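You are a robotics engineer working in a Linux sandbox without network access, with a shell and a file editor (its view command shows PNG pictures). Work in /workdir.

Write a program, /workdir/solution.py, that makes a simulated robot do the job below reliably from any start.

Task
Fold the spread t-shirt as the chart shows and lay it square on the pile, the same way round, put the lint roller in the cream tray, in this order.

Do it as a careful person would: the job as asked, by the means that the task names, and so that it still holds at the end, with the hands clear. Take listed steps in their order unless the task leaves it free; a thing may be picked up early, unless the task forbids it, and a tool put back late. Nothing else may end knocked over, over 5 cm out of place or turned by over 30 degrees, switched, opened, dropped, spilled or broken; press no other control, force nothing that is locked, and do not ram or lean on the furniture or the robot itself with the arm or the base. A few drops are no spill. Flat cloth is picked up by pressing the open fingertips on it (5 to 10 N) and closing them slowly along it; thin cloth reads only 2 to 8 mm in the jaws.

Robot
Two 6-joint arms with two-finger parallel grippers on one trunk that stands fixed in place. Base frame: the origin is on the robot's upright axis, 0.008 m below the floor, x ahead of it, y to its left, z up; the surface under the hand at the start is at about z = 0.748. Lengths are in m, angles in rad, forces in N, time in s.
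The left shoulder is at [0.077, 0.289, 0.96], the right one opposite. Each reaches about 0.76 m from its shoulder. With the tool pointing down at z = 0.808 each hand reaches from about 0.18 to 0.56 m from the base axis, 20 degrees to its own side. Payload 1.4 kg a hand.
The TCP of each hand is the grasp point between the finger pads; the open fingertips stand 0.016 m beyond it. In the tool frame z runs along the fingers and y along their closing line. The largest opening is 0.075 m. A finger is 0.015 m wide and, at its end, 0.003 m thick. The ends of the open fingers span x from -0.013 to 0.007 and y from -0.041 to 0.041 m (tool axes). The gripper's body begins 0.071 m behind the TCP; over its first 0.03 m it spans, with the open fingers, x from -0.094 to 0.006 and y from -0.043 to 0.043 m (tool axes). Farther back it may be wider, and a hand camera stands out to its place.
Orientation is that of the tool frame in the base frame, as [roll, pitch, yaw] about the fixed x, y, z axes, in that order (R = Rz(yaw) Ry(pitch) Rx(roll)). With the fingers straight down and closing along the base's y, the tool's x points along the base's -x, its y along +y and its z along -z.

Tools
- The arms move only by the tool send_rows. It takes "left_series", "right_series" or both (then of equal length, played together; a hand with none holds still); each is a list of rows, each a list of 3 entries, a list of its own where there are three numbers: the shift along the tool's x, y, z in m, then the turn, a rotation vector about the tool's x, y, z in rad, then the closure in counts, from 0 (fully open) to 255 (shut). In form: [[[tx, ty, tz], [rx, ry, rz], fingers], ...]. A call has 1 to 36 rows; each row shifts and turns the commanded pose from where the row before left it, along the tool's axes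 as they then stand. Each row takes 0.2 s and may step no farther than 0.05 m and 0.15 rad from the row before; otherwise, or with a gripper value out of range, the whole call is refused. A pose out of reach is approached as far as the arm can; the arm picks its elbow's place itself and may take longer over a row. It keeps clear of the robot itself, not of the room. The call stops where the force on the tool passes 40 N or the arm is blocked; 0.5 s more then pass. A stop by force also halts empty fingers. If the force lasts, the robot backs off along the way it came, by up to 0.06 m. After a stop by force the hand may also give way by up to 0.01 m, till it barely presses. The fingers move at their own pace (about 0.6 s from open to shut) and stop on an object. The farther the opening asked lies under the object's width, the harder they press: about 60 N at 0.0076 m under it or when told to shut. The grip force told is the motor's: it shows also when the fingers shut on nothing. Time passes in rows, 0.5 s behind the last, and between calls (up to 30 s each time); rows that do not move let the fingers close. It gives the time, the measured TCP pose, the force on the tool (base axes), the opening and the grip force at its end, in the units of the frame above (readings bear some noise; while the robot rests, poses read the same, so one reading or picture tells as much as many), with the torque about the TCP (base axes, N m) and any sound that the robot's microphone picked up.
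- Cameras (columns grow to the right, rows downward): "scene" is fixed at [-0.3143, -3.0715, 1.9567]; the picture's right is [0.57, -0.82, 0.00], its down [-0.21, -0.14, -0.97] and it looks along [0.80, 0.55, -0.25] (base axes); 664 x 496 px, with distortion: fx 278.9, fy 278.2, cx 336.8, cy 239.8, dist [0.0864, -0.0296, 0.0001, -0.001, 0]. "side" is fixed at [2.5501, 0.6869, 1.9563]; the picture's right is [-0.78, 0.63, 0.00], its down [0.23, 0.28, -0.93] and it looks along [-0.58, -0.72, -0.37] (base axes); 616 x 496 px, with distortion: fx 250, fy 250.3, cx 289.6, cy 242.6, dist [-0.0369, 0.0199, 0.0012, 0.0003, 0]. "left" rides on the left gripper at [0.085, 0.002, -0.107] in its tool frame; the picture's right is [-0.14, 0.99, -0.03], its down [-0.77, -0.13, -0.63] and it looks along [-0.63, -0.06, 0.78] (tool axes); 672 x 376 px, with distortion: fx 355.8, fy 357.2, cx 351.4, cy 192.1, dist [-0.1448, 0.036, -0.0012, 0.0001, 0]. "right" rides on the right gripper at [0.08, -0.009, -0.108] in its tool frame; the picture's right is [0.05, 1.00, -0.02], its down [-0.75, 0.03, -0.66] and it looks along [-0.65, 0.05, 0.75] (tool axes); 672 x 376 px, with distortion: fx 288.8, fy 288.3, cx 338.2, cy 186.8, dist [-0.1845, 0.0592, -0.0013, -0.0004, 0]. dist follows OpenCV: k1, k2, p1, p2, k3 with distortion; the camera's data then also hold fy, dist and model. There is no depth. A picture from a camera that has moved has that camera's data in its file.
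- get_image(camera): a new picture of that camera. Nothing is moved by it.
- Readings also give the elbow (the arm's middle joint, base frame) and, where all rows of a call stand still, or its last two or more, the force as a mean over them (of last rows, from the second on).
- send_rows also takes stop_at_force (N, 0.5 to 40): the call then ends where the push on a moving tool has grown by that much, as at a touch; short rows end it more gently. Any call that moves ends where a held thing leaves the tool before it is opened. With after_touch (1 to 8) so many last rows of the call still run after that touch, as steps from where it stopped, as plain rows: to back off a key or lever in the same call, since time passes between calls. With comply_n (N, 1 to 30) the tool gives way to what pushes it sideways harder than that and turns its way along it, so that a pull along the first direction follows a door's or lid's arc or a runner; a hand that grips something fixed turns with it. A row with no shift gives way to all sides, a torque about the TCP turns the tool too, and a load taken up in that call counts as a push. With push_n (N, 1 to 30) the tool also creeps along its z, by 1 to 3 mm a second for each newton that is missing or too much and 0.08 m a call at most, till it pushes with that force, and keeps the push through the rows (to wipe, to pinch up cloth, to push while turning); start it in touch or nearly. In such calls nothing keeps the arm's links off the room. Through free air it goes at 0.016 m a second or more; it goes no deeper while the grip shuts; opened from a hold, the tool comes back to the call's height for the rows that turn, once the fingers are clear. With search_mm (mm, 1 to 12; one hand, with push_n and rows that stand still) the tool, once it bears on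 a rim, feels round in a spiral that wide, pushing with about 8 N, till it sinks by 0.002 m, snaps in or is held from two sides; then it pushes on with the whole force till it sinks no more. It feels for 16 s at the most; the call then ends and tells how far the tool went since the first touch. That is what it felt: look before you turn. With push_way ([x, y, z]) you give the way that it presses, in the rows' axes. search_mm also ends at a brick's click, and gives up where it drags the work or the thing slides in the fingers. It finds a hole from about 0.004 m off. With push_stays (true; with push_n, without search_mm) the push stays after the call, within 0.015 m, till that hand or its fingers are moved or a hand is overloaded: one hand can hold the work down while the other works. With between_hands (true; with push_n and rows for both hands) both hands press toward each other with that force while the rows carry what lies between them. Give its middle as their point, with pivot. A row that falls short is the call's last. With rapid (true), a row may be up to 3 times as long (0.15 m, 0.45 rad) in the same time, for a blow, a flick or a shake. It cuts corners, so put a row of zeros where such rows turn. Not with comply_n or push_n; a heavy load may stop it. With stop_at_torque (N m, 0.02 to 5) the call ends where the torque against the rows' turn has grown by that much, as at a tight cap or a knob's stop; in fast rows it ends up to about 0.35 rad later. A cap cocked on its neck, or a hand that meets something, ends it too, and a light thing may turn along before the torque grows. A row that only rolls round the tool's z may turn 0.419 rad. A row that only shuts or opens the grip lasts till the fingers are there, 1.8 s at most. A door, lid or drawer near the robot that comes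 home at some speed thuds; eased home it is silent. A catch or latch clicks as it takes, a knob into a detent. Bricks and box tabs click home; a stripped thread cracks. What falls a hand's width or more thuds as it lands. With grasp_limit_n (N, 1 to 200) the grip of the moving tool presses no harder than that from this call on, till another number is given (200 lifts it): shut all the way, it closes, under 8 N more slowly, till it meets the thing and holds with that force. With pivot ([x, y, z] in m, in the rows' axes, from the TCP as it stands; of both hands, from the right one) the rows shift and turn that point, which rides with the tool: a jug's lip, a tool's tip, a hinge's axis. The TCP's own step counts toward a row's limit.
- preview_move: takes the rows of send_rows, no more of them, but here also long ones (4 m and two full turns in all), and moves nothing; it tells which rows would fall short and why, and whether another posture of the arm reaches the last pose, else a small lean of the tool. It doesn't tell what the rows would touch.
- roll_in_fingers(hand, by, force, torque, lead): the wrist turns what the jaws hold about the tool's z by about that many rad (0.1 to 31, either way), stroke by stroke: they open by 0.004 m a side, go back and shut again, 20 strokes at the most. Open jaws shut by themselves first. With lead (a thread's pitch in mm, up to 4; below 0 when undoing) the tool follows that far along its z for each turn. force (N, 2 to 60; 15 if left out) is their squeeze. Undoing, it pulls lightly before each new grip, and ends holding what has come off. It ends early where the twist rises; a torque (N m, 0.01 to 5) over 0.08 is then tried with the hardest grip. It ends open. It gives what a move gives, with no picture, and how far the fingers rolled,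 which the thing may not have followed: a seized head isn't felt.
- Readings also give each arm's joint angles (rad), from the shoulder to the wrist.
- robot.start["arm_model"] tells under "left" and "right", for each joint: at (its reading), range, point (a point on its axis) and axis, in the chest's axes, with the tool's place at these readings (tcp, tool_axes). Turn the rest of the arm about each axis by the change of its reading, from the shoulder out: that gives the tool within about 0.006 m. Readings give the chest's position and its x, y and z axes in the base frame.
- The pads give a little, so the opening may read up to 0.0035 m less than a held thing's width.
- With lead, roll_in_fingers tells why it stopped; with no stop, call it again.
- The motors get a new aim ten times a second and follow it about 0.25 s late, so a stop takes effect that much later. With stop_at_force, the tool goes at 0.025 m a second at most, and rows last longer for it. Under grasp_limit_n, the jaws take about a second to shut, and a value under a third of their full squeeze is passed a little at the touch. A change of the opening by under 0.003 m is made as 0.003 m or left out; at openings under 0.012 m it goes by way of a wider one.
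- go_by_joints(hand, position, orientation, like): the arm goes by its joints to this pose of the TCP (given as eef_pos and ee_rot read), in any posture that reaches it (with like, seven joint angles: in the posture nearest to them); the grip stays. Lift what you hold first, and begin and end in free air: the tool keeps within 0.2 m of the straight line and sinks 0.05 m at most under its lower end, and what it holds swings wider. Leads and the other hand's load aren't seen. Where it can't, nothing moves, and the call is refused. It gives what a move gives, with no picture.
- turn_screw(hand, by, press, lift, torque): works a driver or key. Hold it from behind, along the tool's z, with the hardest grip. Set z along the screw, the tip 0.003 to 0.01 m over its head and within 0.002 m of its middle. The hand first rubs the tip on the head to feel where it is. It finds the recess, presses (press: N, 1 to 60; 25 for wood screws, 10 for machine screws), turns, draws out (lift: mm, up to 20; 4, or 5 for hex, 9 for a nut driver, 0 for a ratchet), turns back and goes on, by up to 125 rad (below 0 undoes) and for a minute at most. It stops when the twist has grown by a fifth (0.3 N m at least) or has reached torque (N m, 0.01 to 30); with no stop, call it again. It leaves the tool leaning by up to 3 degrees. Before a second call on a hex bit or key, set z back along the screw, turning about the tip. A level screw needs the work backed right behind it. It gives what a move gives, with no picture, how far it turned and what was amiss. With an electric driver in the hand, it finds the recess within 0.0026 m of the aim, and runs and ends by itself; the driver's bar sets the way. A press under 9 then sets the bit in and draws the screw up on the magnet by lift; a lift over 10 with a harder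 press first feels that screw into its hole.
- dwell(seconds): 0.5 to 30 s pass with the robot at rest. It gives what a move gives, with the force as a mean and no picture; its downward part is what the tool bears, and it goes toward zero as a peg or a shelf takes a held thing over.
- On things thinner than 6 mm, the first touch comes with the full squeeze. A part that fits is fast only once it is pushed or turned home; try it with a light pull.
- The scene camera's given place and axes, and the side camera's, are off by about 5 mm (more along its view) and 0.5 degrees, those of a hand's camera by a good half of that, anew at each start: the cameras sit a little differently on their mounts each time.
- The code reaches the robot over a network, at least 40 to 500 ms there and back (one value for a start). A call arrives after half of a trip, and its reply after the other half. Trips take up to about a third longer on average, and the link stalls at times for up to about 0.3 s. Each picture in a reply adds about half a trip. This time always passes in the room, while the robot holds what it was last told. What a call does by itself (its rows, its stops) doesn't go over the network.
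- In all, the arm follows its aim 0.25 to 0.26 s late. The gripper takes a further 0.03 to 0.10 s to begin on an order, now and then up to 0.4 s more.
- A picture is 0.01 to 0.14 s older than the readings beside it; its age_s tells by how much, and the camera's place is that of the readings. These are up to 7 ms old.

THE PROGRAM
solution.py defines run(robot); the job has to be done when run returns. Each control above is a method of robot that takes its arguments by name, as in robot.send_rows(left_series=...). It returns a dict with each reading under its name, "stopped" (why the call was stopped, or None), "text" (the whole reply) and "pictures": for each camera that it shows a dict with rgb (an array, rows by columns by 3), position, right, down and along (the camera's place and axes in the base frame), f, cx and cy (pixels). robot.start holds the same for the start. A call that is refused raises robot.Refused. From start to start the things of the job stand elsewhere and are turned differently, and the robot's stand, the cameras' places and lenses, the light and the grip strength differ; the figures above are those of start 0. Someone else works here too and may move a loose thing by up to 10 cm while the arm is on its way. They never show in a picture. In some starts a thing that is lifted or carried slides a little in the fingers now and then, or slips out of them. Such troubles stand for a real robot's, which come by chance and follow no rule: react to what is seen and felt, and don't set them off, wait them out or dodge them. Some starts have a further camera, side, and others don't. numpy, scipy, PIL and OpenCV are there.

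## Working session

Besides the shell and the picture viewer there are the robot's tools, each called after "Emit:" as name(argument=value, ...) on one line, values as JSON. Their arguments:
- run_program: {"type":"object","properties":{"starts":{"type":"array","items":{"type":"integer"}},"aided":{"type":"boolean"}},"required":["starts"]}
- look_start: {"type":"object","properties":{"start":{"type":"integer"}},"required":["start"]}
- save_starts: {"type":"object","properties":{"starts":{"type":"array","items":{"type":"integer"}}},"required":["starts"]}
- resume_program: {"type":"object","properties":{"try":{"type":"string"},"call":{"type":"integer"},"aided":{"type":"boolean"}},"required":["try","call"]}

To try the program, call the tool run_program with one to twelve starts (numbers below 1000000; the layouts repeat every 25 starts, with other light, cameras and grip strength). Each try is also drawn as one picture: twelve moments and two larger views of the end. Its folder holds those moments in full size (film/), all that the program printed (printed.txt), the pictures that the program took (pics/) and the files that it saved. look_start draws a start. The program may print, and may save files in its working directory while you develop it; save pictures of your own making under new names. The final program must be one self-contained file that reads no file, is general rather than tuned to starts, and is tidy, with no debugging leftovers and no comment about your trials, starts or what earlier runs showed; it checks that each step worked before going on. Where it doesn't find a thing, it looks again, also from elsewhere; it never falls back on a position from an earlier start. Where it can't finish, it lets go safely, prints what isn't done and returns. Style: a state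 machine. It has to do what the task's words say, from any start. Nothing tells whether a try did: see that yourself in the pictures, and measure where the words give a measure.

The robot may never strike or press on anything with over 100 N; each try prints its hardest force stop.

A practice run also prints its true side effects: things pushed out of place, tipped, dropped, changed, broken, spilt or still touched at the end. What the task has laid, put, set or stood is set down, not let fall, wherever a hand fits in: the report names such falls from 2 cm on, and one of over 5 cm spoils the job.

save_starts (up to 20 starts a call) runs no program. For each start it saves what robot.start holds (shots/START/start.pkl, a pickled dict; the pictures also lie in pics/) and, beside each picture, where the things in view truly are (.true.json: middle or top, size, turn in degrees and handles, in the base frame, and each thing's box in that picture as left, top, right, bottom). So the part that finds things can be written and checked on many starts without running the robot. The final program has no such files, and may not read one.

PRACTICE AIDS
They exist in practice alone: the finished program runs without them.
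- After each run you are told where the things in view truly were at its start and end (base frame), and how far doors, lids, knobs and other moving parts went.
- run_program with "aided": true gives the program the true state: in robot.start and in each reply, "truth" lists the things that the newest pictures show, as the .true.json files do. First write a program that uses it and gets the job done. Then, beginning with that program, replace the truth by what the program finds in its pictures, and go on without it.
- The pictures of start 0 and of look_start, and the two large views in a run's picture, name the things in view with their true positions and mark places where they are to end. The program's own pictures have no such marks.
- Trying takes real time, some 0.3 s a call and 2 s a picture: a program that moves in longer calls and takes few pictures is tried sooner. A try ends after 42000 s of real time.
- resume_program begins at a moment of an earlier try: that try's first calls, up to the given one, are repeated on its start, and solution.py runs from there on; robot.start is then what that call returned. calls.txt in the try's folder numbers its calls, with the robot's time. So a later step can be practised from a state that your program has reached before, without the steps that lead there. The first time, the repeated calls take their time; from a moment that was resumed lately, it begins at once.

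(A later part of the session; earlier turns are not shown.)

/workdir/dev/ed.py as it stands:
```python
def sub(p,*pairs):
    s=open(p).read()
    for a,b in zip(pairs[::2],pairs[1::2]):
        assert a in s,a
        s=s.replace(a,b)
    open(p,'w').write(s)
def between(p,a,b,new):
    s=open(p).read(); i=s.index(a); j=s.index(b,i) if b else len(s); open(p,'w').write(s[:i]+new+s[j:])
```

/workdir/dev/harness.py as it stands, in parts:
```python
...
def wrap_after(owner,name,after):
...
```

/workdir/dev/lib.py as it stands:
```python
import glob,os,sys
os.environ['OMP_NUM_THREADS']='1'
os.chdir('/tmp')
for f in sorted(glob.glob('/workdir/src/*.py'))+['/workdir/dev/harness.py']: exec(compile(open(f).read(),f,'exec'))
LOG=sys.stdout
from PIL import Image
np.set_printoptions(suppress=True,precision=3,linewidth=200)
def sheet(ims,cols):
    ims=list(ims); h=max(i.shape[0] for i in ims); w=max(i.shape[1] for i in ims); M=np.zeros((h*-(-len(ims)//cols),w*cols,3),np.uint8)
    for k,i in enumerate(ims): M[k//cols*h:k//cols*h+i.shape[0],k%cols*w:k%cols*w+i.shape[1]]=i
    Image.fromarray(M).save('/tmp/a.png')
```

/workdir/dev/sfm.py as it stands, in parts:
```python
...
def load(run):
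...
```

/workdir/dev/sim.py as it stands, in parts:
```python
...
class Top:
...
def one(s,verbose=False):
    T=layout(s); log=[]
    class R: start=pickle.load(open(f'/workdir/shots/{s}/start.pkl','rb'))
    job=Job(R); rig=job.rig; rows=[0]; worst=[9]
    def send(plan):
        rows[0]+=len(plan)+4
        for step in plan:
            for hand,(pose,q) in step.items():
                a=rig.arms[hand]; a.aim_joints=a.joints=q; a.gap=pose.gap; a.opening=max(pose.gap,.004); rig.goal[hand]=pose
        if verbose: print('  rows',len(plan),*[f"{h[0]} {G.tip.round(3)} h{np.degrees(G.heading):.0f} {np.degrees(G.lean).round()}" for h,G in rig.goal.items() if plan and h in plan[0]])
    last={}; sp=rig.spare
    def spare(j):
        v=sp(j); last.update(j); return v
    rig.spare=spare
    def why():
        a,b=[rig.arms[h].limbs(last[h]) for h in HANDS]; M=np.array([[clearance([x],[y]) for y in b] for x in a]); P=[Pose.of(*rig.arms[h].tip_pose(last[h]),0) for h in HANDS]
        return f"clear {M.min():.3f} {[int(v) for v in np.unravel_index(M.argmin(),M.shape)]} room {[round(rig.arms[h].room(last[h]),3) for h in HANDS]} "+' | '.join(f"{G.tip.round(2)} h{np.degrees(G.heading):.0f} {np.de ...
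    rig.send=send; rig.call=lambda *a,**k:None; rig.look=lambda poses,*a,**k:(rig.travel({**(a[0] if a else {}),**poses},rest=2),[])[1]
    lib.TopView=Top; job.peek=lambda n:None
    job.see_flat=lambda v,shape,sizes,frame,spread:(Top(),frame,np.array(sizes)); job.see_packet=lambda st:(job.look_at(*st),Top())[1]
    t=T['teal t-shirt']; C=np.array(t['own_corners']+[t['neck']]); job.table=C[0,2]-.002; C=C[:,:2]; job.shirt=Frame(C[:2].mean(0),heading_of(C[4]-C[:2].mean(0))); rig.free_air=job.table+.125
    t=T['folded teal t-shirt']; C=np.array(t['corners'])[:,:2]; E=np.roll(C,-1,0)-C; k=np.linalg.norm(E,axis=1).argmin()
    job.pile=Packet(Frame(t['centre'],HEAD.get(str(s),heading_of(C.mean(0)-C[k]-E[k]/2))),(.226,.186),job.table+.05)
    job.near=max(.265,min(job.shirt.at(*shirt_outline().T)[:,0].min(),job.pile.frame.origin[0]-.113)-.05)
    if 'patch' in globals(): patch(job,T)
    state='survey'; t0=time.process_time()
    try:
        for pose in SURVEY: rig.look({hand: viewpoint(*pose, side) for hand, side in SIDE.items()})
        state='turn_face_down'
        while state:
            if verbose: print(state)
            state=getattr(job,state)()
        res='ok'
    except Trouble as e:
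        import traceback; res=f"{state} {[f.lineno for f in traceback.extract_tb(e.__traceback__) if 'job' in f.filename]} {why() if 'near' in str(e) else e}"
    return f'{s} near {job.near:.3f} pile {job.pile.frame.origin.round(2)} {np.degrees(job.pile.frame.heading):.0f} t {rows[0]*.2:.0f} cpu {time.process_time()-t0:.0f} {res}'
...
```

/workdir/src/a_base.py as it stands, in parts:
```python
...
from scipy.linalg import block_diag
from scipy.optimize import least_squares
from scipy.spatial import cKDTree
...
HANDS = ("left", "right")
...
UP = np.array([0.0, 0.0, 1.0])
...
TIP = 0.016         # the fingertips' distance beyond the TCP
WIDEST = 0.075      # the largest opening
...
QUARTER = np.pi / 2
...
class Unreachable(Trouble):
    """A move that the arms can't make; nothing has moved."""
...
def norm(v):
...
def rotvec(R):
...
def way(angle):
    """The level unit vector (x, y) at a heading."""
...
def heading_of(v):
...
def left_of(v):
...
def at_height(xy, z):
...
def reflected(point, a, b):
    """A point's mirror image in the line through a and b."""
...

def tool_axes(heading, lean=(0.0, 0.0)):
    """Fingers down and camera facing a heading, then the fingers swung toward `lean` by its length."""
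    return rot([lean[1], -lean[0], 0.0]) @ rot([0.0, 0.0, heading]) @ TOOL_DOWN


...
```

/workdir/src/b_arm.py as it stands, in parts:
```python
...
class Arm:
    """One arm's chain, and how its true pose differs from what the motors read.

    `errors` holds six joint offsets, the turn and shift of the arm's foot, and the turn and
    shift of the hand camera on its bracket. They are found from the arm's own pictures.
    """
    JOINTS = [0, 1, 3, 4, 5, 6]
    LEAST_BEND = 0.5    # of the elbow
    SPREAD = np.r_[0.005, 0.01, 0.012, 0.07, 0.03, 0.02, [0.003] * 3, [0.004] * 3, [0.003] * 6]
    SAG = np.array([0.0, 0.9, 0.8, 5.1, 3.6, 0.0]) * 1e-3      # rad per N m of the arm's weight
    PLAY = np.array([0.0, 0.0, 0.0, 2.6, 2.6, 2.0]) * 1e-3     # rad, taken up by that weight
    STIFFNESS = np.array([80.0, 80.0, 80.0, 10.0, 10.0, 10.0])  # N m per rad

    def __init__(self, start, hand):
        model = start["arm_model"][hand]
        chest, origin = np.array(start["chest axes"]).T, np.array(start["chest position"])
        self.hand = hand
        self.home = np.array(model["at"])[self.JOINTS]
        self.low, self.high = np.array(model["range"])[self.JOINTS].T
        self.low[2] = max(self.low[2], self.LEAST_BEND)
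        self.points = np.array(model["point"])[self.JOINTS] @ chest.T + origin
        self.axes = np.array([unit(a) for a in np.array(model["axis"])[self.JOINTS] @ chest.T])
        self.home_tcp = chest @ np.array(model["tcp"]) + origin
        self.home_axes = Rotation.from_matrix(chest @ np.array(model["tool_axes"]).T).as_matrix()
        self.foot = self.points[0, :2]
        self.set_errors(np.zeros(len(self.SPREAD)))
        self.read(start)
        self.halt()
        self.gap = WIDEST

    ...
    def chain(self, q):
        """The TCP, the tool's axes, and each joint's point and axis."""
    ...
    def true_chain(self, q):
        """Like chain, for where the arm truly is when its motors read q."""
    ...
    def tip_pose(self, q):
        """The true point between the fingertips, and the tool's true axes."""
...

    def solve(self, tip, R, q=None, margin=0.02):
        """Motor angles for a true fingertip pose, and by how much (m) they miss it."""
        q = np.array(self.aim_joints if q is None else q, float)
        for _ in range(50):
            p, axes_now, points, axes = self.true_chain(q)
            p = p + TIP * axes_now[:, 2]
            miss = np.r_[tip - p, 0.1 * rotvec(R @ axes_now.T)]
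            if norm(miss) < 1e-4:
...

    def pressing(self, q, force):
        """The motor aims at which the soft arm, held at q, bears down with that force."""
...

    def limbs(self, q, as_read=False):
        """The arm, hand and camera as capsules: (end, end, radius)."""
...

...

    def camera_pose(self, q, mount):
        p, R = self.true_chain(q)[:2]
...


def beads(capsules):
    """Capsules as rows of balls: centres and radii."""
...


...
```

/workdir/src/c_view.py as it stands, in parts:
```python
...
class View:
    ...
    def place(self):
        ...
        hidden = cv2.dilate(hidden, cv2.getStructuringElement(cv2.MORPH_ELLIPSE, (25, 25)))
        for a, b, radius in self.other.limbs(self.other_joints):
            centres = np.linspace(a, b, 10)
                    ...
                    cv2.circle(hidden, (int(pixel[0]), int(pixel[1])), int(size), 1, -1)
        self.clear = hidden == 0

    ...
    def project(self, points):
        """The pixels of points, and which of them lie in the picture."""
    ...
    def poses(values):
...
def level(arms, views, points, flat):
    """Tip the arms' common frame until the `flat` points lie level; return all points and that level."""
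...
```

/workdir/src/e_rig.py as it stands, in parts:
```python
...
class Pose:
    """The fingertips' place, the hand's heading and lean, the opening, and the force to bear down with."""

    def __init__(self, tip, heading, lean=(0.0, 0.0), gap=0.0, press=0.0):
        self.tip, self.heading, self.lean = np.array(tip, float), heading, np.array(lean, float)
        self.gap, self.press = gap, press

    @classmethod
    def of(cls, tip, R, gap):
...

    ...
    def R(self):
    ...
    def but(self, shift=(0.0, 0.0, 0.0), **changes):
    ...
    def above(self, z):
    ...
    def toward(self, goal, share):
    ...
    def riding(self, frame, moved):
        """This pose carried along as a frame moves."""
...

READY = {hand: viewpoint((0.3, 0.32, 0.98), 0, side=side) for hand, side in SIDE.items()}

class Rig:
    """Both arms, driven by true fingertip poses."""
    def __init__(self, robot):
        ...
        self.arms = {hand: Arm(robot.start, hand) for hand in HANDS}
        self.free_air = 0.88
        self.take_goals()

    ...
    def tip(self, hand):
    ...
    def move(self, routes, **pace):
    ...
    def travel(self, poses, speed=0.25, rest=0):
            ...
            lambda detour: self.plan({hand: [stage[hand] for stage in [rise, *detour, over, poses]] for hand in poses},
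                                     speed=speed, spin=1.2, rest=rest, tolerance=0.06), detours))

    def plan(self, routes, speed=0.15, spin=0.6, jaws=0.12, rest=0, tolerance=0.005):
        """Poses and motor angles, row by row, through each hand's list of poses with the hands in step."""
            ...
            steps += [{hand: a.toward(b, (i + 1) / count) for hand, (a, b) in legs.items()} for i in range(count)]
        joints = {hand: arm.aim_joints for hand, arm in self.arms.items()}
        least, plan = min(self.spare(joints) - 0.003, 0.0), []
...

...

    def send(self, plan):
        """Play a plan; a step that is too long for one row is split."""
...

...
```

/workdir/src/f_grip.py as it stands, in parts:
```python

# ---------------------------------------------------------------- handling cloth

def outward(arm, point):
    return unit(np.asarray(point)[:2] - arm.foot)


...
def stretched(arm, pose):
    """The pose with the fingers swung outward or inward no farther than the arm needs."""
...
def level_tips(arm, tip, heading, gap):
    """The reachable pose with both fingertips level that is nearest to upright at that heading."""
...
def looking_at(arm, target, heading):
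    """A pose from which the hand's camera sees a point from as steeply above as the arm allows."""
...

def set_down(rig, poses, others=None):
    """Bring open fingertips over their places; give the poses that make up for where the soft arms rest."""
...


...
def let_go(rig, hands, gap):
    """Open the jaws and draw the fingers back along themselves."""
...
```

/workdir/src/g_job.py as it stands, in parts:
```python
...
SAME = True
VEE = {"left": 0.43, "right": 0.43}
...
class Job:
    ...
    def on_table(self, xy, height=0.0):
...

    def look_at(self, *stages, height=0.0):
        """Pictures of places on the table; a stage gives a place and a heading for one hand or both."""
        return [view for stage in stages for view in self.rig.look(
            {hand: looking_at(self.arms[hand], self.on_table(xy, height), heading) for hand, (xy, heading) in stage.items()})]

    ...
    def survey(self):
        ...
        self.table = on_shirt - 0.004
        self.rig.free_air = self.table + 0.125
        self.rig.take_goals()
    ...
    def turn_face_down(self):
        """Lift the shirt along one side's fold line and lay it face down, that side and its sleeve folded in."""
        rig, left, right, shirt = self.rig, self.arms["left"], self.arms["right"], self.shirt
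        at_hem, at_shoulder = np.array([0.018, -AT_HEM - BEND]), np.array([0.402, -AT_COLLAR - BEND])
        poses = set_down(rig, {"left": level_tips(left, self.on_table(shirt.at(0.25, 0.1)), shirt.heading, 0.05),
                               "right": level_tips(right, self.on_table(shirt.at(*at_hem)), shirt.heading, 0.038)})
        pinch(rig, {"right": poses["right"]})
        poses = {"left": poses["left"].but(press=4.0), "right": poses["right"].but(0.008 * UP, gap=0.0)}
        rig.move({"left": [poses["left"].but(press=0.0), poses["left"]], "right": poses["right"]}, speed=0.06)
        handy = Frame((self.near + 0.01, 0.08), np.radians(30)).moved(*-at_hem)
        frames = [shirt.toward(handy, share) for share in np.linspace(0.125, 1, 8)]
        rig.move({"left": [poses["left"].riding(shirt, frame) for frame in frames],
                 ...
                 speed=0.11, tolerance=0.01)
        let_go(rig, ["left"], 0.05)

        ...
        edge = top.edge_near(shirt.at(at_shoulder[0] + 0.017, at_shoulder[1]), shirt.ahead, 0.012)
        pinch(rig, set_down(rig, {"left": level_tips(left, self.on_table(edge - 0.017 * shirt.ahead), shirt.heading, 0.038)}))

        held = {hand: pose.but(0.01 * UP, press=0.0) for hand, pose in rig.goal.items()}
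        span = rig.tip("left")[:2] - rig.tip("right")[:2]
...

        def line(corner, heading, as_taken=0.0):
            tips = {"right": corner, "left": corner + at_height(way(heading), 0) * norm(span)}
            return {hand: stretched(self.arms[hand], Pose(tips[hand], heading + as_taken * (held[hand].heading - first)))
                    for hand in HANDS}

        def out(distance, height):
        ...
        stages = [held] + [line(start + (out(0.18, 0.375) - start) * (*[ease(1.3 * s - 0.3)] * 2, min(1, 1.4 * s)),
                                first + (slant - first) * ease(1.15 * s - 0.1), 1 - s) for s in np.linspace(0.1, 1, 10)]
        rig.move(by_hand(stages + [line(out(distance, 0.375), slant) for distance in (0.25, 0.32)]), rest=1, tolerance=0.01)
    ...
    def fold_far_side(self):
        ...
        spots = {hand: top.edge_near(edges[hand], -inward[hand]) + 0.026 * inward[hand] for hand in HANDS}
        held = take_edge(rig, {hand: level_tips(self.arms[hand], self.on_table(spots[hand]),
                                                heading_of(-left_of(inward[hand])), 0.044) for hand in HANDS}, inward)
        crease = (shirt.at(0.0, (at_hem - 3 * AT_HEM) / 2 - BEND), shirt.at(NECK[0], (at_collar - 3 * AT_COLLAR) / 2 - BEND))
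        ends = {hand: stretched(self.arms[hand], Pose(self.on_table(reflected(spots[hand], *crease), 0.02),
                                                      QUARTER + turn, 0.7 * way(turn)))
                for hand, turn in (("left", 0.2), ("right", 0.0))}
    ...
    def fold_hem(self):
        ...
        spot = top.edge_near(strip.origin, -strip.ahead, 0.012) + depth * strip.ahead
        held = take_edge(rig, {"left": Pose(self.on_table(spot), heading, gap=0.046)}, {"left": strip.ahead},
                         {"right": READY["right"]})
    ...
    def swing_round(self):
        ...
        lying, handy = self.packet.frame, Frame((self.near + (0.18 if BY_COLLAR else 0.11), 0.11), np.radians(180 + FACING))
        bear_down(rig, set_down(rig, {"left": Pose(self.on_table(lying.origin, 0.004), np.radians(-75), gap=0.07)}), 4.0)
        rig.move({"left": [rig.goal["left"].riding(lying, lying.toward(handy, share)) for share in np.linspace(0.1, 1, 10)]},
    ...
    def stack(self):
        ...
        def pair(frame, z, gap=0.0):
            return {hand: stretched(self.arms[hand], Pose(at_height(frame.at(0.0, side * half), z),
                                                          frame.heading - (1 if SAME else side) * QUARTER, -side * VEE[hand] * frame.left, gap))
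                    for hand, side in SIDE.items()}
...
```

```bash
cd /workdir && python3 - <<'E'
import sys; sys.path.insert(0,'dev')
from ed import *
p='src/b_arm.py'
between(p,'    def solve(self','    def pressing(','')
between(p,'    def limbs(self','    def camera_pose(','')
between(p,'def beads(',None,'''class Body:
    """An arm with its hand and camera at some motor angles, as balls."""
    # The hand's parts as capsules in the tool's axes: motor, jaw guide, camera and fingers.
    HAND = np.concatenate([np.linspace(a, b, 6) for a, b in [
        ((-0.044, 0, -0.19), (-0.044, 0, -0.1)), ((-0.044, -0.02, -0.085), (-0.044, 0.02, -0.085)),
        ((0, 0, -0.1), (0.095, 0, -0.12)), ((-0.02, 0, -0.05), (0, 0, 0))]])
    RADII = np.repeat([0.05, 0.06, 0.05, 0.04, 0.048, 0.027, 0.025], 6)
    MOVED_BY = np.arange(6) < np.repeat([2, 3, 4, 6, 6, 6, 6], 6)[:, None]
    BEYOND_ELBOW, BULK, GUARDED = np.r_[6:42], np.r_[6:36], np.r_[6:30, 36:42]
    # The trunk's plate, mast and arm mounts, as boxes with rounded skins: corner, corner, skin.
    TRUNK = (np.array([(-0.2, -0.41, 0.865), (-0.04, 0, 0.9), (0.06, 0.3, 0.9), (0.06, -0.3, 0.9)]),
             np.array([(0.158, 0.41, 0.897), (-0.04, 0, 1.3), (0.06, 0.3, 0.96), (0.06, -0.3, 0.96)]),
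             np.array([0.006, 0.05, 0.05, 0.05]))

    def __init__(self, arm, q):
        self.arm, self.q = arm, q
        self.p, self.R, self.points, self.axes = chain = arm.true_chain(q)
        self.balls = self.centres(*chain[:3])

    def centres(self, p, R, points):
        return np.r_[np.linspace(points[1:4], points[2:5], 6, axis=1).reshape(-1, 3), p + self.HAND @ R.T]

    def slopes(self, balls, directions):
        """How fast each joint moves these balls in these directions."""
        speeds = np.cross(self.axes, self.balls[balls, None] - self.points)
        return np.einsum("njk,nk->nj", speeds, directions) * self.MOVED_BY[balls]

    def overlaps(self, centres, balls, low, high, skin):
        """Which of the balls reach into which boxes, how deep, and the way out."""
        away = centres[balls, None] - np.clip(centres[balls, None], low, high)
        distance = np.linalg.norm(away, axis=2) + 1e-9
        depth = self.RADII[balls, None] + skin - distance
        i, j = np.nonzero(depth > 0)
        return balls[i], j, depth[i, j], away[i, j] / distance[i, j, None]

    def hindrances(self, table):
        """Slopes and depths of overlaps with table and trunk, also as the robot's own guard reckons them."""
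        as_read = self.centres(*self.arm.chain(self.q)[:3])
        for case in ((self.balls, self.BEYOND_ELBOW, *self.TRUNK), (as_read, self.GUARDED, *self.TRUNK),
                     (self.balls, self.BULK, (-1, -1, 0), (1, 1, table), 0.0)):
            balls, _, depths, directions = self.overlaps(*case)
            if len(balls):
                yield self.slopes(balls, directions), depths

    def wishes(self, pose, point):
        """Slopes and misses: a point of the tool is to be in place, and its axes as near to the pose's as may be."""
        at = self.p + self.R @ point
        yield np.cross(self.axes, at - self.points).T, pose.tip - at
        yield 0.02 * self.axes.T, 0.02 * rotvec(pose.R @ self.R.T)
        yield 0.2 * pose.level * np.cross(self.axes, self.R[:, 1])[:, 2:].T, -0.2 * pose.level * self.R[2:, 1]

''')
sub(p,'''        self.low[2] = max(self.low[2], self.LEAST_BEND)
''','''        self.low, self.high = self.low + 0.06, self.high - 0.06
        self.low[2] = max(self.low[2], self.LEAST_BEND)
''','LEAST_BEND = 0.5 ','LEAST_BEND = 0.6 ')
between('src/c_view.py','        for a, b, radius in self.other.limbs','        self.clear =','''        centres = Body(self.other, self.other_joints).balls
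        depths = (centres - self.p) @ self.R[:, 2]
        for centre, pixel, depth, radius in zip(centres, self.project(centres)[0], depths, Body.RADII):
            if depth > 0.45 * norm(centre - self.p):
                size = 1.15 * self.K[0, 0] * (radius + 0.012) / depth
                cv2.circle(hidden, (int(pixel[0]), int(pixel[1])), int(size), 1, -1)
''')
p='src/e_rig.py'
sub(p,'''    """The fingertips' place, the hand's heading and lean, the opening, and the force to bear down with."""

    def __init__(self, tip, heading, lean=(0.0, 0.0), gap=0.0, press=0.0):''','''    """The fingertips' place, the hand's heading and lean, the opening, and the force to bear down with.

    Heading and lean give way where the arm needs it; with `level`, only so that both fingertips stay level.
    """

    def __init__(self, tip, heading, lean=(0.0, 0.0), gap=0.0, press=0.0, level=0.0):''','self.gap, self.press = gap, press','self.gap, self.press, self.level = gap, press, level',
'* UP, press=0.0)','* UP, press=0.0, level=0.0)','        self.free_air = 0.88\n','        self.table = 0.0\n','self.free_air','self.table + FREE_AIR','rest=rest, tolerance=0.06','rest=rest, tolerance=0.02',
'READY = {','FREE_AIR = 0.125    # the fingertips\' least height over the table on their way\nARM_GAP = 0.028\nREADY = {','tolerance=0.005','tolerance=0.006')
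between(p,'        joints = {hand: arm.aim_joints for','    def send(','''        joints, plan = {hand: arm.aim_joints for hand, arm in self.arms.items()}, []
        for step in steps[1:]:
            joints = self.solve(step, joints, tolerance)
            plan.append({hand: (pose, joints[hand]) for hand, pose in step.items()})
        return plan + plan[-1:] * rest

    def solve(self, poses, joints, tolerance=0.006, point=(0.0, 0.0, TIP)):
        """Motor angles near these for the poses, with the arms clear of the trunk, the table and each other."""
        bodies = {hand: Body(self.arms[hand], q) for hand, q in joints.items()}
        low, high = np.hstack([(self.arms[hand].low, self.arms[hand].high) for hand in poses])
        q, pace, last = np.hstack([joints[hand] for hand in poses]), 1.0, 0.0
        for _ in range(60):
            terms = [({hand: slopes}, misses) for hand, pose in poses.items()
                     for slopes, misses in [*bodies[hand].wishes(pose, point), *bodies[hand].hindrances(self.table)]]
            if len(bodies) == 2:
                left, right = bodies["left"], bodies["right"]
                i, j, depths, apart = left.overlaps(left.balls, Body.BEYOND_ELBOW, right.balls, right.balls,
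                                                    Body.RADII + ARM_GAP)
                terms.append(({"left": left.slopes(i, apart), "right": right.slopes(j, -apart)}, depths))
            J = np.block([[slopes.get(hand, np.zeros((len(misses), 6))) for hand in poses] for slopes, misses in terms])
            miss = np.hstack([misses for _, misses in terms])
            step = bounded_step(J, miss, low - q, high - q)
            pace = 0.6 * pace if np.sum(step * last) < 0 else min(1.0, 1.1 * pace)
            last = step * min(pace, 0.2 / max(np.abs(step).max(), 1e-9))
            if np.abs(last).max() < 5e-4:
                break
            q = q + last
            bodies.update({hand: Body(self.arms[hand], part) for hand, part in zip(poses, q.reshape(-1, 6))})
        short = max(norm(poses[hand].tip - bodies[hand].p - bodies[hand].R @ point) for hand in poses)
        if short > tolerance or np.abs(miss).max() > 0.035:
            raise Unreachable(f"the arms can't get to {[np.round(pose.tip, 2).tolist() for pose in poses.values()]}")
        return {hand: body.q for hand, body in bodies.items()}

''')
sub('src/a_base.py','''def tool_axes(''','''def bounded_step(J, miss, low, high):
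    """The damped least-squares step within bounds."""
    step, free = np.zeros(len(low)), np.ones(len(low), bool)
    while True:
        A = J[:, free]
        step[free] = np.linalg.solve(A.T @ A + 2e-5 * np.eye(free.sum()), A.T @ (miss - J[:, ~free] @ step[~free]))
        beyond = np.maximum(low - step, step - high)
        if beyond.max() <= 1e-9:
            return step
        worst = beyond.argmax()
        step[worst], free[worst] = np.clip(step[worst], low[worst], high[worst]), False


def tool_axes(''')
p='src/f_grip.py'
between(p,'def outward(','def set_down(','''def looking_at(rig, hand, target, heading):
    """A pose from which the hand's camera sees a point from as steeply above as the arm allows."""
    arm = rig.arms[hand]
    start = np.array([heading_of(target[:2] - arm.foot) * np.sign(arm.axes[0, 2]), 0.5, 1.5, 1.0, QUARTER, 0.0])
    joints = rig.solve({hand: Pose(target, heading, -0.2 * way(heading))}, {hand: start}, 0.02, IN_SIGHT)
    return Pose.of(*arm.tip_pose(joints[hand]), WIDEST)


''')
sub(p,'handling cloth\n','handling cloth\n\nIN_SIGHT = (-0.1, 0.0, 0.235)   # the middle of what a hand\'s camera sees past the fingers, in the tool\'s axes\n\n')
p='src/g_job.py'
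sub(p,'self.rig.free_air = self.table + 0.125','self.rig.table = self.table','looking_at(self.arms[hand],','looking_at(self.rig, hand,',
'rig, left, right, shirt = self.rig, self.arms["left"], self.arms["right"], self.shirt','rig, shirt = self.rig, self.shirt',
'level_tips(left, self.on_table(shirt.at(0.25, 0.1)), shirt.heading, 0.05)','self.standing(shirt.at(0.25, 0.1), shirt.heading, 0.05)',
'level_tips(right, self.on_table(shirt.at(*at_hem)), shirt.heading, 0.038)','self.standing(shirt.at(*at_hem), shirt.heading, 0.038)',
'poses["right"].but(0.008 * UP, gap=0.0)','poses["right"].but(0.008 * UP, gap=0.0, level=0.0)',
'level_tips(left, self.on_table(edge - 0.017 * shirt.ahead), shirt.heading, 0.038)','self.standing(edge - 0.017 * shirt.ahead, shirt.heading, 0.038)',
'pose.but(0.01 * UP, press=0.0)','pose.above(self.table + 0.012)',
'''{hand: stretched(self.arms[hand], Pose(tips[hand], heading + as_taken * (held[hand].heading - first)))
                    for hand in HANDS}''','{hand: Pose(tips[hand], heading) for hand in HANDS}',', as_taken=0.0','',', 1 - s) for s',') for s',
'''{hand: level_tips(self.arms[hand], self.on_table(spots[hand]),
                                                heading_of(-left_of(inward[hand])), 0.044) for hand in HANDS}''','''{hand: self.standing(spots[hand], heading_of(-left_of(inward[hand])), 0.044)
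                               for hand in HANDS}''',
'''stretched(self.arms[hand], Pose(self.on_table(reflected(spots[hand], *crease), 0.02),
                                                      QUARTER + turn, 0.7 * way(turn)))''','Pose(self.on_table(reflected(spots[hand], *crease), 0.02), QUARTER + turn, 0.8 * way(turn))',
'Pose(self.on_table(spot), heading, gap=0.046)','self.standing(spot, heading, 0.046)','Pose(self.on_table(lying.origin, 0.004), np.radians(-75), gap=0.07)','self.standing(lying.origin, np.radians(-75), 0.07).but(0.004 * UP)',
'''stretched(self.arms[hand], Pose(at_height(frame.at(0.0, side * half), z),
                                                          frame.heading - (1 if SAME else side) * QUARTER, -side * VEE[hand] * frame.left, gap))''','''Pose(at_height(frame.at(0.0, side * half), z), frame.heading - (1 if SAME else side) * QUARTER,
                               -side * VEE[hand] * frame.left, gap, level=float(gap > 0))''',
'''    def look_at(self''','''    def standing(self, xy, heading, gap):
        """The pose with both open fingertips on the table."""
        return Pose(self.on_table(xy), heading, gap=gap, level=1.0)

    def look_at(self''')
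between(p,'        frames = [shirt.toward','        let_go(rig, ["left"], 0.05)','''        rig.move({hand: [pose.riding(shirt, shirt.toward(handy, share)) for share in np.linspace(0.2, 1, 5)]
                  for hand, pose in poses.items()}, speed=0.11, tolerance=0.01)
''')
p='dev/sim.py'
between(p,'    last={}','    rig.send=send','')
sub(p,"why() if 'near' in str(e) else e","e",'rig.free_air=job.table+.125','rig.table=job.table',
"""        if verbose: print('  rows',len(plan),*[f"{h[0]} {G.tip.round(3)} h{np.degrees(G.heading):.0f} {np.degrees(G.lean).round()}" for h,G in rig.goal.items() if plan and h in plan[0]])""",
"""        jump=max([np.abs(a[h][1]-b[h][1]).max() for a,b in zip(plan,plan[1:]) for h in a]+[0]); worst[0]=max(worst[0],jump)
        if verbose: print('  rows',len(plan),f'{jump:.2f}',*[f"{h[0]} {G.tip.round(3)} h{np.degrees(G.heading):.0f} {np.degrees(G.lean).round()} m{1e3*norm(G.tip-rig.goal[h].tip):.0f}" for h in HANDS for G in [Pose.of(*rig.arms[h].tip_pose(rig.arms[h].joints),0)] if plan and h in plan[0]])""",'worst=[9]','worst=[0]',' cpu {',' jump {worst[0]:.2f} cpu {')
E
cd dev; python3 sim.py 7; python3 sim.py; python3 sim.py BY_COLLAR=True
```

```text
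  rows 7 0.15 l [0.25 0.22 1.  ] h0 [0. 0.] m0 r [ 0.25 -0.22  1.  ] h0 [-0.  0.] m0
  rows 4 0.18 l [0.2  0.2  0.94] h20 [-15.   0.] m0 r [ 0.2  -0.2   0.94] h-20 [-15.  -0.] m0
  rows 6 0.15 l [0.3  0.16 0.94] h50 [ 10. -18.] m0 r [ 0.3  -0.16  0.94] h-50 [10. 18.] m0
  rows 6 0.32 l [0.42 0.2  0.97] h0 [ 2. -0.] m0 r [ 0.42 -0.2   0.97] h-0 [2. 0.] m0
  rows 5 0.31 l [0.46 0.17 0.89] h-15 [ 25. -10.] m0 r [ 0.46 -0.17  0.89] h15 [25. 10.] m0
  rows 8 0.28 l [0.44 0.38 0.92] h-85 [15. 10.] m0 r [ 0.44 -0.38  0.92] h85 [ 15. -10.] m0
  rows 6 0.14 l [0.3  0.44 0.98] h-50 [0. 0.] m0 r [ 0.3  -0.44  0.98] h50 [ 0. -0.] m0
  rows 6 0.32 l [0.24 0.3  0.98] h-35 [15. 15.] m0 r [ 0.24 -0.3   0.98] h35 [ 15. -15.] m0
turn_face_down
  rows 12 0.38 l [0.557 0.24  0.789] h-12 [ 5. -1.] m0 r [0.292 0.107 0.789] h-12 [-0.  0.] m0
  rows 7 0.03 r [0.292 0.107 0.749] h-12 [-0.  0.] m0
  rows 6 0.02 l [0.557 0.24  0.749] h-12 [ 4. -1.] m0 r [0.292 0.107 0.757] h-12 [0. 0.] m0
  rows 12 0.20 l [0.384 0.355 0.749] h30 [-0. -0.] m0 r [0.275 0.08  0.757] h30 [-0. -0.] m0
  rows 2 0.00 l [0.384 0.355 0.749] h30 [-0. -0.] m0
  rows 4 0.06 l [0.384 0.355 0.814] h30 [0. 0.] m0
  rows 8 0.27 l [0.476 0.266 0.964] h30 [ 5. -5.] m0
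  rows 7 0.20 l [0.615 0.258 0.789] h28 [17.  9.] m1
  rows 7 0.02 l [0.615 0.258 0.749] h28 [16.  8.] m1
7 near 0.265 pile [ 0.32 -0.3 ] 4 t 36 jump 0.38 cpu 1 turn_face_down [114] the arms can't get to [[0.57, 0.35, 1.0], [0.31, 0.07, 1.0]]
25
bad
0 near 0.265 pile [ 0.39 -0.24] -27 t 36 jump 0.37 cpu 1 turn_face_down [114] the arms can't get to [[0.57, 0.35, 1.0], [0.31, 0.07, 1.0]]
1 near 0.272 pile [ 0.46 -0.23] -6 t 36 jump 0.36 cpu 0 turn_face_down [114] the arms can't get to [[0.58, 0.34, 0.98], [0.31, 0.07, 0.98]]
2 near 0.265 pile [ 0.41 -0.23] 6 t 37 jump 0.39 cpu 1 turn_face_down [114] the arms can't get to [[0.57, 0.35, 0.99], [0.31, 0.07, 0.99]]
3 near 0.265 pile [ 0.4  -0.24] 3 t 37 jump 0.39 cpu 1 turn_face_down [114] the arms can't get to [[0.57, 0.35, 0.99], [0.31, 0.07, 0.99]]
4 near 0.265 pile [ 0.38 -0.23] -3 t 36 jump 0.34 cpu 1 turn_face_down [114] the arms can't get to [[0.57, 0.35, 0.99], [0.31, 0.07, 0.99]]
5 near 0.265 pile [ 0.36 -0.24] 10 t 36 jump 0.43 cpu 1 turn_face_down [114] the arms can't get to [[0.57, 0.35, 1.0], [0.31, 0.07, 1.0]]
25
bad
0 near 0.265 pile [ 0.39 -0.24] -27 t 36 jump 0.37 cpu 1 turn_face_down [114] the arms can't get to [[0.57, 0.35, 1.0], [0.31, 0.07, 1.0]]
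1 near 0.272 pile [ 0.46 -0.23] -6 t 36 jump 0.36 cpu 0 turn_face_down [114] the arms can't get to [[0.58, 0.34, 0.98], [0.31, 0.07, 0.98]]
2 near 0.265 pile [ 0.41 -0.23] 6 t 37 jump 0.39 cpu 1 turn_face_down [114] the arms can't get to [[0.57, 0.35, 0.99], [0.31, 0.07, 0.99]]
3 near 0.265 pile [ 0.4  -0.24] 3 t 37 jump 0.39 cpu 1 turn_face_down [114] the arms can't get to [[0.57, 0.35, 0.99], [0.31, 0.07, 0.99]]
4 near 0.265 pile [ 0.38 -0.23] -3 t 36 jump 0.34 cpu 1 turn_face_down [114] the arms can't get to [[0.57, 0.35, 0.99], [0.31, 0.07, 0.99]]
5 near 0.265 pile [ 0.36 -0.24] 10 t 36 jump 0.43 cpu 1 turn_face_down [114] the arms can't get to [[0.57, 0.35, 1.0], [0.31, 0.07, 1.0]]
```

```bash
cd /workdir/dev && cat > t14.py <<'E'
from lib import *
class R: start=pickle.load(open('/workdir/shots/7/start.pkl','rb'))
rig=Rig(R); rig.table=.749; j={'left':rig.arms['left'].joints}
for z in (.8,.9,.95,1.0,1.05,1.1):
    j=rig.solve({'left':Pose((.57,.35,z),.8)},j,1); G=Pose.of(*rig.arms['left'].tip_pose(j['left']),0); print(j['left'],G.tip,G.heading,G.lean)
print(rig.arms['left'].points)
E
python3 t14.py
```

```text
[-0.151  1.186  0.6    1.227  1.568  0.66 ] [0.57 0.35 0.8 ] 0.8114368773997216 [0.107 0.015]
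[-0.154  0.983  0.6    1.315  1.563  0.672] [0.57 0.35 0.9 ] 0.8245172130925048 [0.222 0.027]
[-0.156  0.881  0.6    1.33   1.557  0.68 ] [0.569 0.35  0.95 ] 0.8345447438780581 [0.308 0.036]
[-0.16   0.782  0.6    1.325  1.55   0.692] [0.569 0.35  1.   ] 0.8470674765886885 [0.413 0.046]
[-0.164  0.686  0.6    1.3    1.54   0.706] [0.569 0.35  1.049] 0.8620384328611373 [0.533 0.057]
[-0.17   0.596  0.6    1.257  1.528  0.725] [0.569 0.35  1.099] 0.879460071073204 [0.665 0.069]
[[ 0.06   0.3    0.919]
 [ 0.073  0.285  0.96 ]
 [ 0.15   0.197  1.197]
 [ 0.316  0.007  1.202]
 [ 0.343 -0.023  1.128]
 [ 0.317  0.006  1.093]]
```

```bash
cd /workdir/dev && cat > t14.py <<'E'
from lib import *
import lib
class R: start=pickle.load(open('/workdir/shots/7/start.pkl','rb'))
rig=Rig(R); rig.table=.749; j={'right':rig.arms['right'].joints}
n=[0]; wrap_after(vars(lib),'bounded_step',lambda *a:n.__setitem__(0,n[0]+1))
for z in np.arange(.9,1.13,.02):
    n[0]=0; j=rig.solve({'right':Pose((.31,.07,z),.8)},j,1); G=Pose.of(*rig.arms['right'].tip_pose(j['right']),0); print(n,j['right'],G.tip,round(G.heading,2),G.lean)
E
python3 t14.py
```

```text
[10] [0.961 0.94  0.682 1.476 1.57  0.161] [0.31 0.07 0.9 ] 0.8 [0.015 0.022]
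[4] [0.961 0.886 0.695 1.476 1.57  0.162] [0.31 0.07 0.92] 0.8 [0.037 0.055]
[4] [0.96  0.836 0.702 1.476 1.569 0.163] [0.31 0.07 0.94] 0.8 [0.061 0.091]
[4] [0.96  0.788 0.704 1.476 1.568 0.163] [0.31 0.07 0.96] 0.8 [0.087 0.128]
[4] [0.96  0.743 0.702 1.476 1.567 0.164] [0.31 0.07 0.98] 0.8 [0.113 0.168]
[9] [0.969 0.753 0.601 1.476 1.567 0.062] [0.319 0.083 1.001] 0.91 [0.162 0.243]
[4] [0.969 0.707 0.6   1.476 1.568 0.068] [0.317 0.081 1.021] 0.9 [0.19  0.281]
[4] [0.968 0.662 0.6   1.476 1.568 0.08 ] [0.316 0.078 1.041] 0.89 [0.216 0.318]
[4] [0.966 0.617 0.6   1.476 1.567 0.101] [0.313 0.075 1.061] 0.87 [0.241 0.355]
[5] [0.96  0.574 0.6   1.476 1.565 0.145] [0.311 0.071 1.08 ] 0.82 [0.266 0.391]
[6] [0.955 0.532 0.6   1.461 1.558 0.175] [0.31  0.069 1.099] 0.78 [0.296 0.439]
[3] [0.954 0.492 0.6   1.436 1.556 0.178] [0.31  0.069 1.119] 0.78 [0.332 0.494]
```

```bash
cd /workdir && python3 - <<'E'
import sys; sys.path.insert(0,'dev')
from ed import *
between('src/a_base.py','def bounded_step','def tool_axes','')
sub('src/a_base.py','import least_squares','import least_squares, lsq_linear')
between('src/e_rig.py','            step = bounded_step','            if np.abs(last)','''            step = lsq_linear(100 * np.r_[J, 0.005 * np.eye(len(q))], 100 * np.r_[miss, np.zeros(len(q))],
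                              (np.maximum(low - q, -0.2), np.minimum(high - q, 0.2)), method="bvls").x
            pace = 0.6 * pace if np.sum(step * last) < 0 else min(1.0, 1.1 * pace)
            last = pace * step
''')
E
cd dev; python3 sim.py 7 | tail -n +19; python3 sim.py; python3 sim.py BY_COLLAR=True
```

```text
  rows 32 0.15 l [0.668 0.409 1.123] h87 [54. 11.] m2 r [0.584 0.034 1.123] h85 [49. 33.] m2
  rows 21 0.27 l [0.291 0.419 0.764] h88 [-0. -0.] m0 r [0.275 0.035 0.764] h88 [-0. -0.] m0
  rows 2 0.00 l [0.291 0.419 0.764] h88 [-0. -0.] m0 r [0.275 0.035 0.764] h88 [-0. -0.] m0
  rows 4 0.07 l [0.291 0.419 0.829] h88 [0. 0.] m0 r [0.275 0.035 0.829] h88 [0. 0.] m0
fold_far_side
  rows 10 0.19 l [0.31  0.364 0.978] h-0 [-6.  1.] m0 r [0.3   0.028 0.972] h-0 [-4.  7.] m0
  rows 9 0.23 l [0.385 0.312 0.984] h90 [ -0. -11.] m0 r [ 0.358 -0.032  0.971] h90 [ 7. -3.] m0
  rows 8 0.31 l [0.582 0.329 0.789] h59 [5. 9.] m1 r [0.507 0.034 0.789] h85 [ 2. 22.] m1
  rows 7 0.02 l [0.582 0.329 0.749] h60 [4. 7.] m0 r [0.507 0.035 0.749] h85 [ 2. 20.] m1
  rows 2 0.02 l [0.574 0.334 0.749] h60 [3. 5.] m0 r [0.498 0.035 0.749] h87 [ 1. 18.] m1
  rows 24 0.60 l [0.319 0.349 0.769] h99 [37.  5.] m0 r [0.374 0.039 0.769] h90 [46. -0.] m0
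  rows 2 0.00 l [0.319 0.349 0.769] h99 [37.  5.] m0 r [0.374 0.039 0.769] h90 [46. -0.] m0
  rows 4 0.19 l [0.295 0.344 0.823] h98 [38.  6.] m1 r [0.349 0.039 0.823] h90 [46.  0.] m0
fold_hem
  rows 8 0.42 l [0.385 0.312 0.983] h90 [  0. -11.] m0 r [ 0.358 -0.032  0.971] h90 [ 7. -3.] m0
  rows 9 0.22 l [0.31  0.364 0.978] h-0 [-6.  1.] m0 r [0.3   0.028 0.972] h-0 [-4.  7.] m0
  rows 11 0.16 l [0.345 0.022 0.789] h-0 [-0. -0.] m0 r [ 0.3  -0.32  0.98] h-0 [ 0. -0.] m0
  rows 7 0.03 l [0.345 0.022 0.749] h-0 [-0. -0.] m0
  rows 2 0.02 l [0.345 0.031 0.749] h-0 [-0. -0.] m0
  rows 28 0.25 l [0.345 0.401 0.779] h0 [  0. -52.] m0
  rows 2 0.00 l [0.345 0.401 0.779] h0 [  0. -52.] m0
  rows 4 0.06 l [0.345 0.428 0.831] h1 [  3. -48.] m0
swing_round
  rows 11 0.30 l [0.345 0.288 0.984] h90 [  0. -11.] m0
  rows 9 0.22 l [0.274 0.34  0.979] h-0 [-7.  0.] m0
  rows 9 0.23 l [0.345 0.396 0.984] h-90 [-0. 11.] m0
  rows 6 0.16 l [0.345 0.342 0.793] h-75 [ 0. -0.] m0
  rows 6 0.04 l [0.345 0.342 0.753] h-75 [ 0. -0.] m0
  rows 20 0.12 l [0.375 0.11  0.753] h30 [-0. -0.] m0
  rows 2 0.00 l [0.375 0.11  0.753] h30 [-0. -0.] m0
  rows 4 0.06 l [0.375 0.11  0.818] h30 [0. 0.] m0
stack
  rows 7 0.23 l [0.395 0.059 0.984] h69 [ -4. -11.] m0
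  rows 8 0.22 l [0.282 0.131 0.977] h-11 [-6. -0.] m0
  rows 8 0.24 l [0.401 0.174 0.981] h-90 [4. 9.] m0
  rows 13 0.29 l [0.466 0.201 0.79 ] h-75 [  6. -24.] m0 r [0.5   0.077 0.79 ] h-77 [-6. 25.] m0
  rows 7 0.03 l [0.466 0.201 0.75 ] h-75 [  6. -24.] m0 r [0.5   0.077 0.75 ] h-76 [-6. 24.] m0
  rows 2 0.09 l [0.456 0.199 0.75 ] h-75 [  6. -24.] m0 r [0.49  0.074 0.75 ] h-75 [-6. 24.] m0
  rows 33 0.17 l [ 0.435 -0.222  1.034] h-86 [ 20. -51.] m1 r [ 0.444 -0.351  1.034] h-90 [14. 21.] m0
  rows 19 0.12 l [ 0.206 -0.238  0.819] h-85 [ -5. -25.] m1 r [ 0.214 -0.366  0.819] h-86 [-2. 25.] m0
  rows 3 0.00 l [ 0.206 -0.238  0.819] h-85 [ -5. -25.] m1 r [ 0.214 -0.366  0.819] h-86 [-2. 25.] m0
  rows 4 0.08 l [ 0.205 -0.223  0.881] h-86 [  2. -25.] m0 r [ 0.215 -0.381  0.881] h-86 [-2. 25.] m0
7 near 0.265 pile [ 0.32 -0.3 ] 4 t 140 jump 0.60 cpu 2 ok
0
bad
0 near 0.265 pile [ 0.39 -0.24] -27 t 140 jump 0.61 cpu 3 ok
0
bad
0 near 0.265 pile [ 0.39 -0.24] -27 t 139 jump 0.61 cpu 2 ok
```

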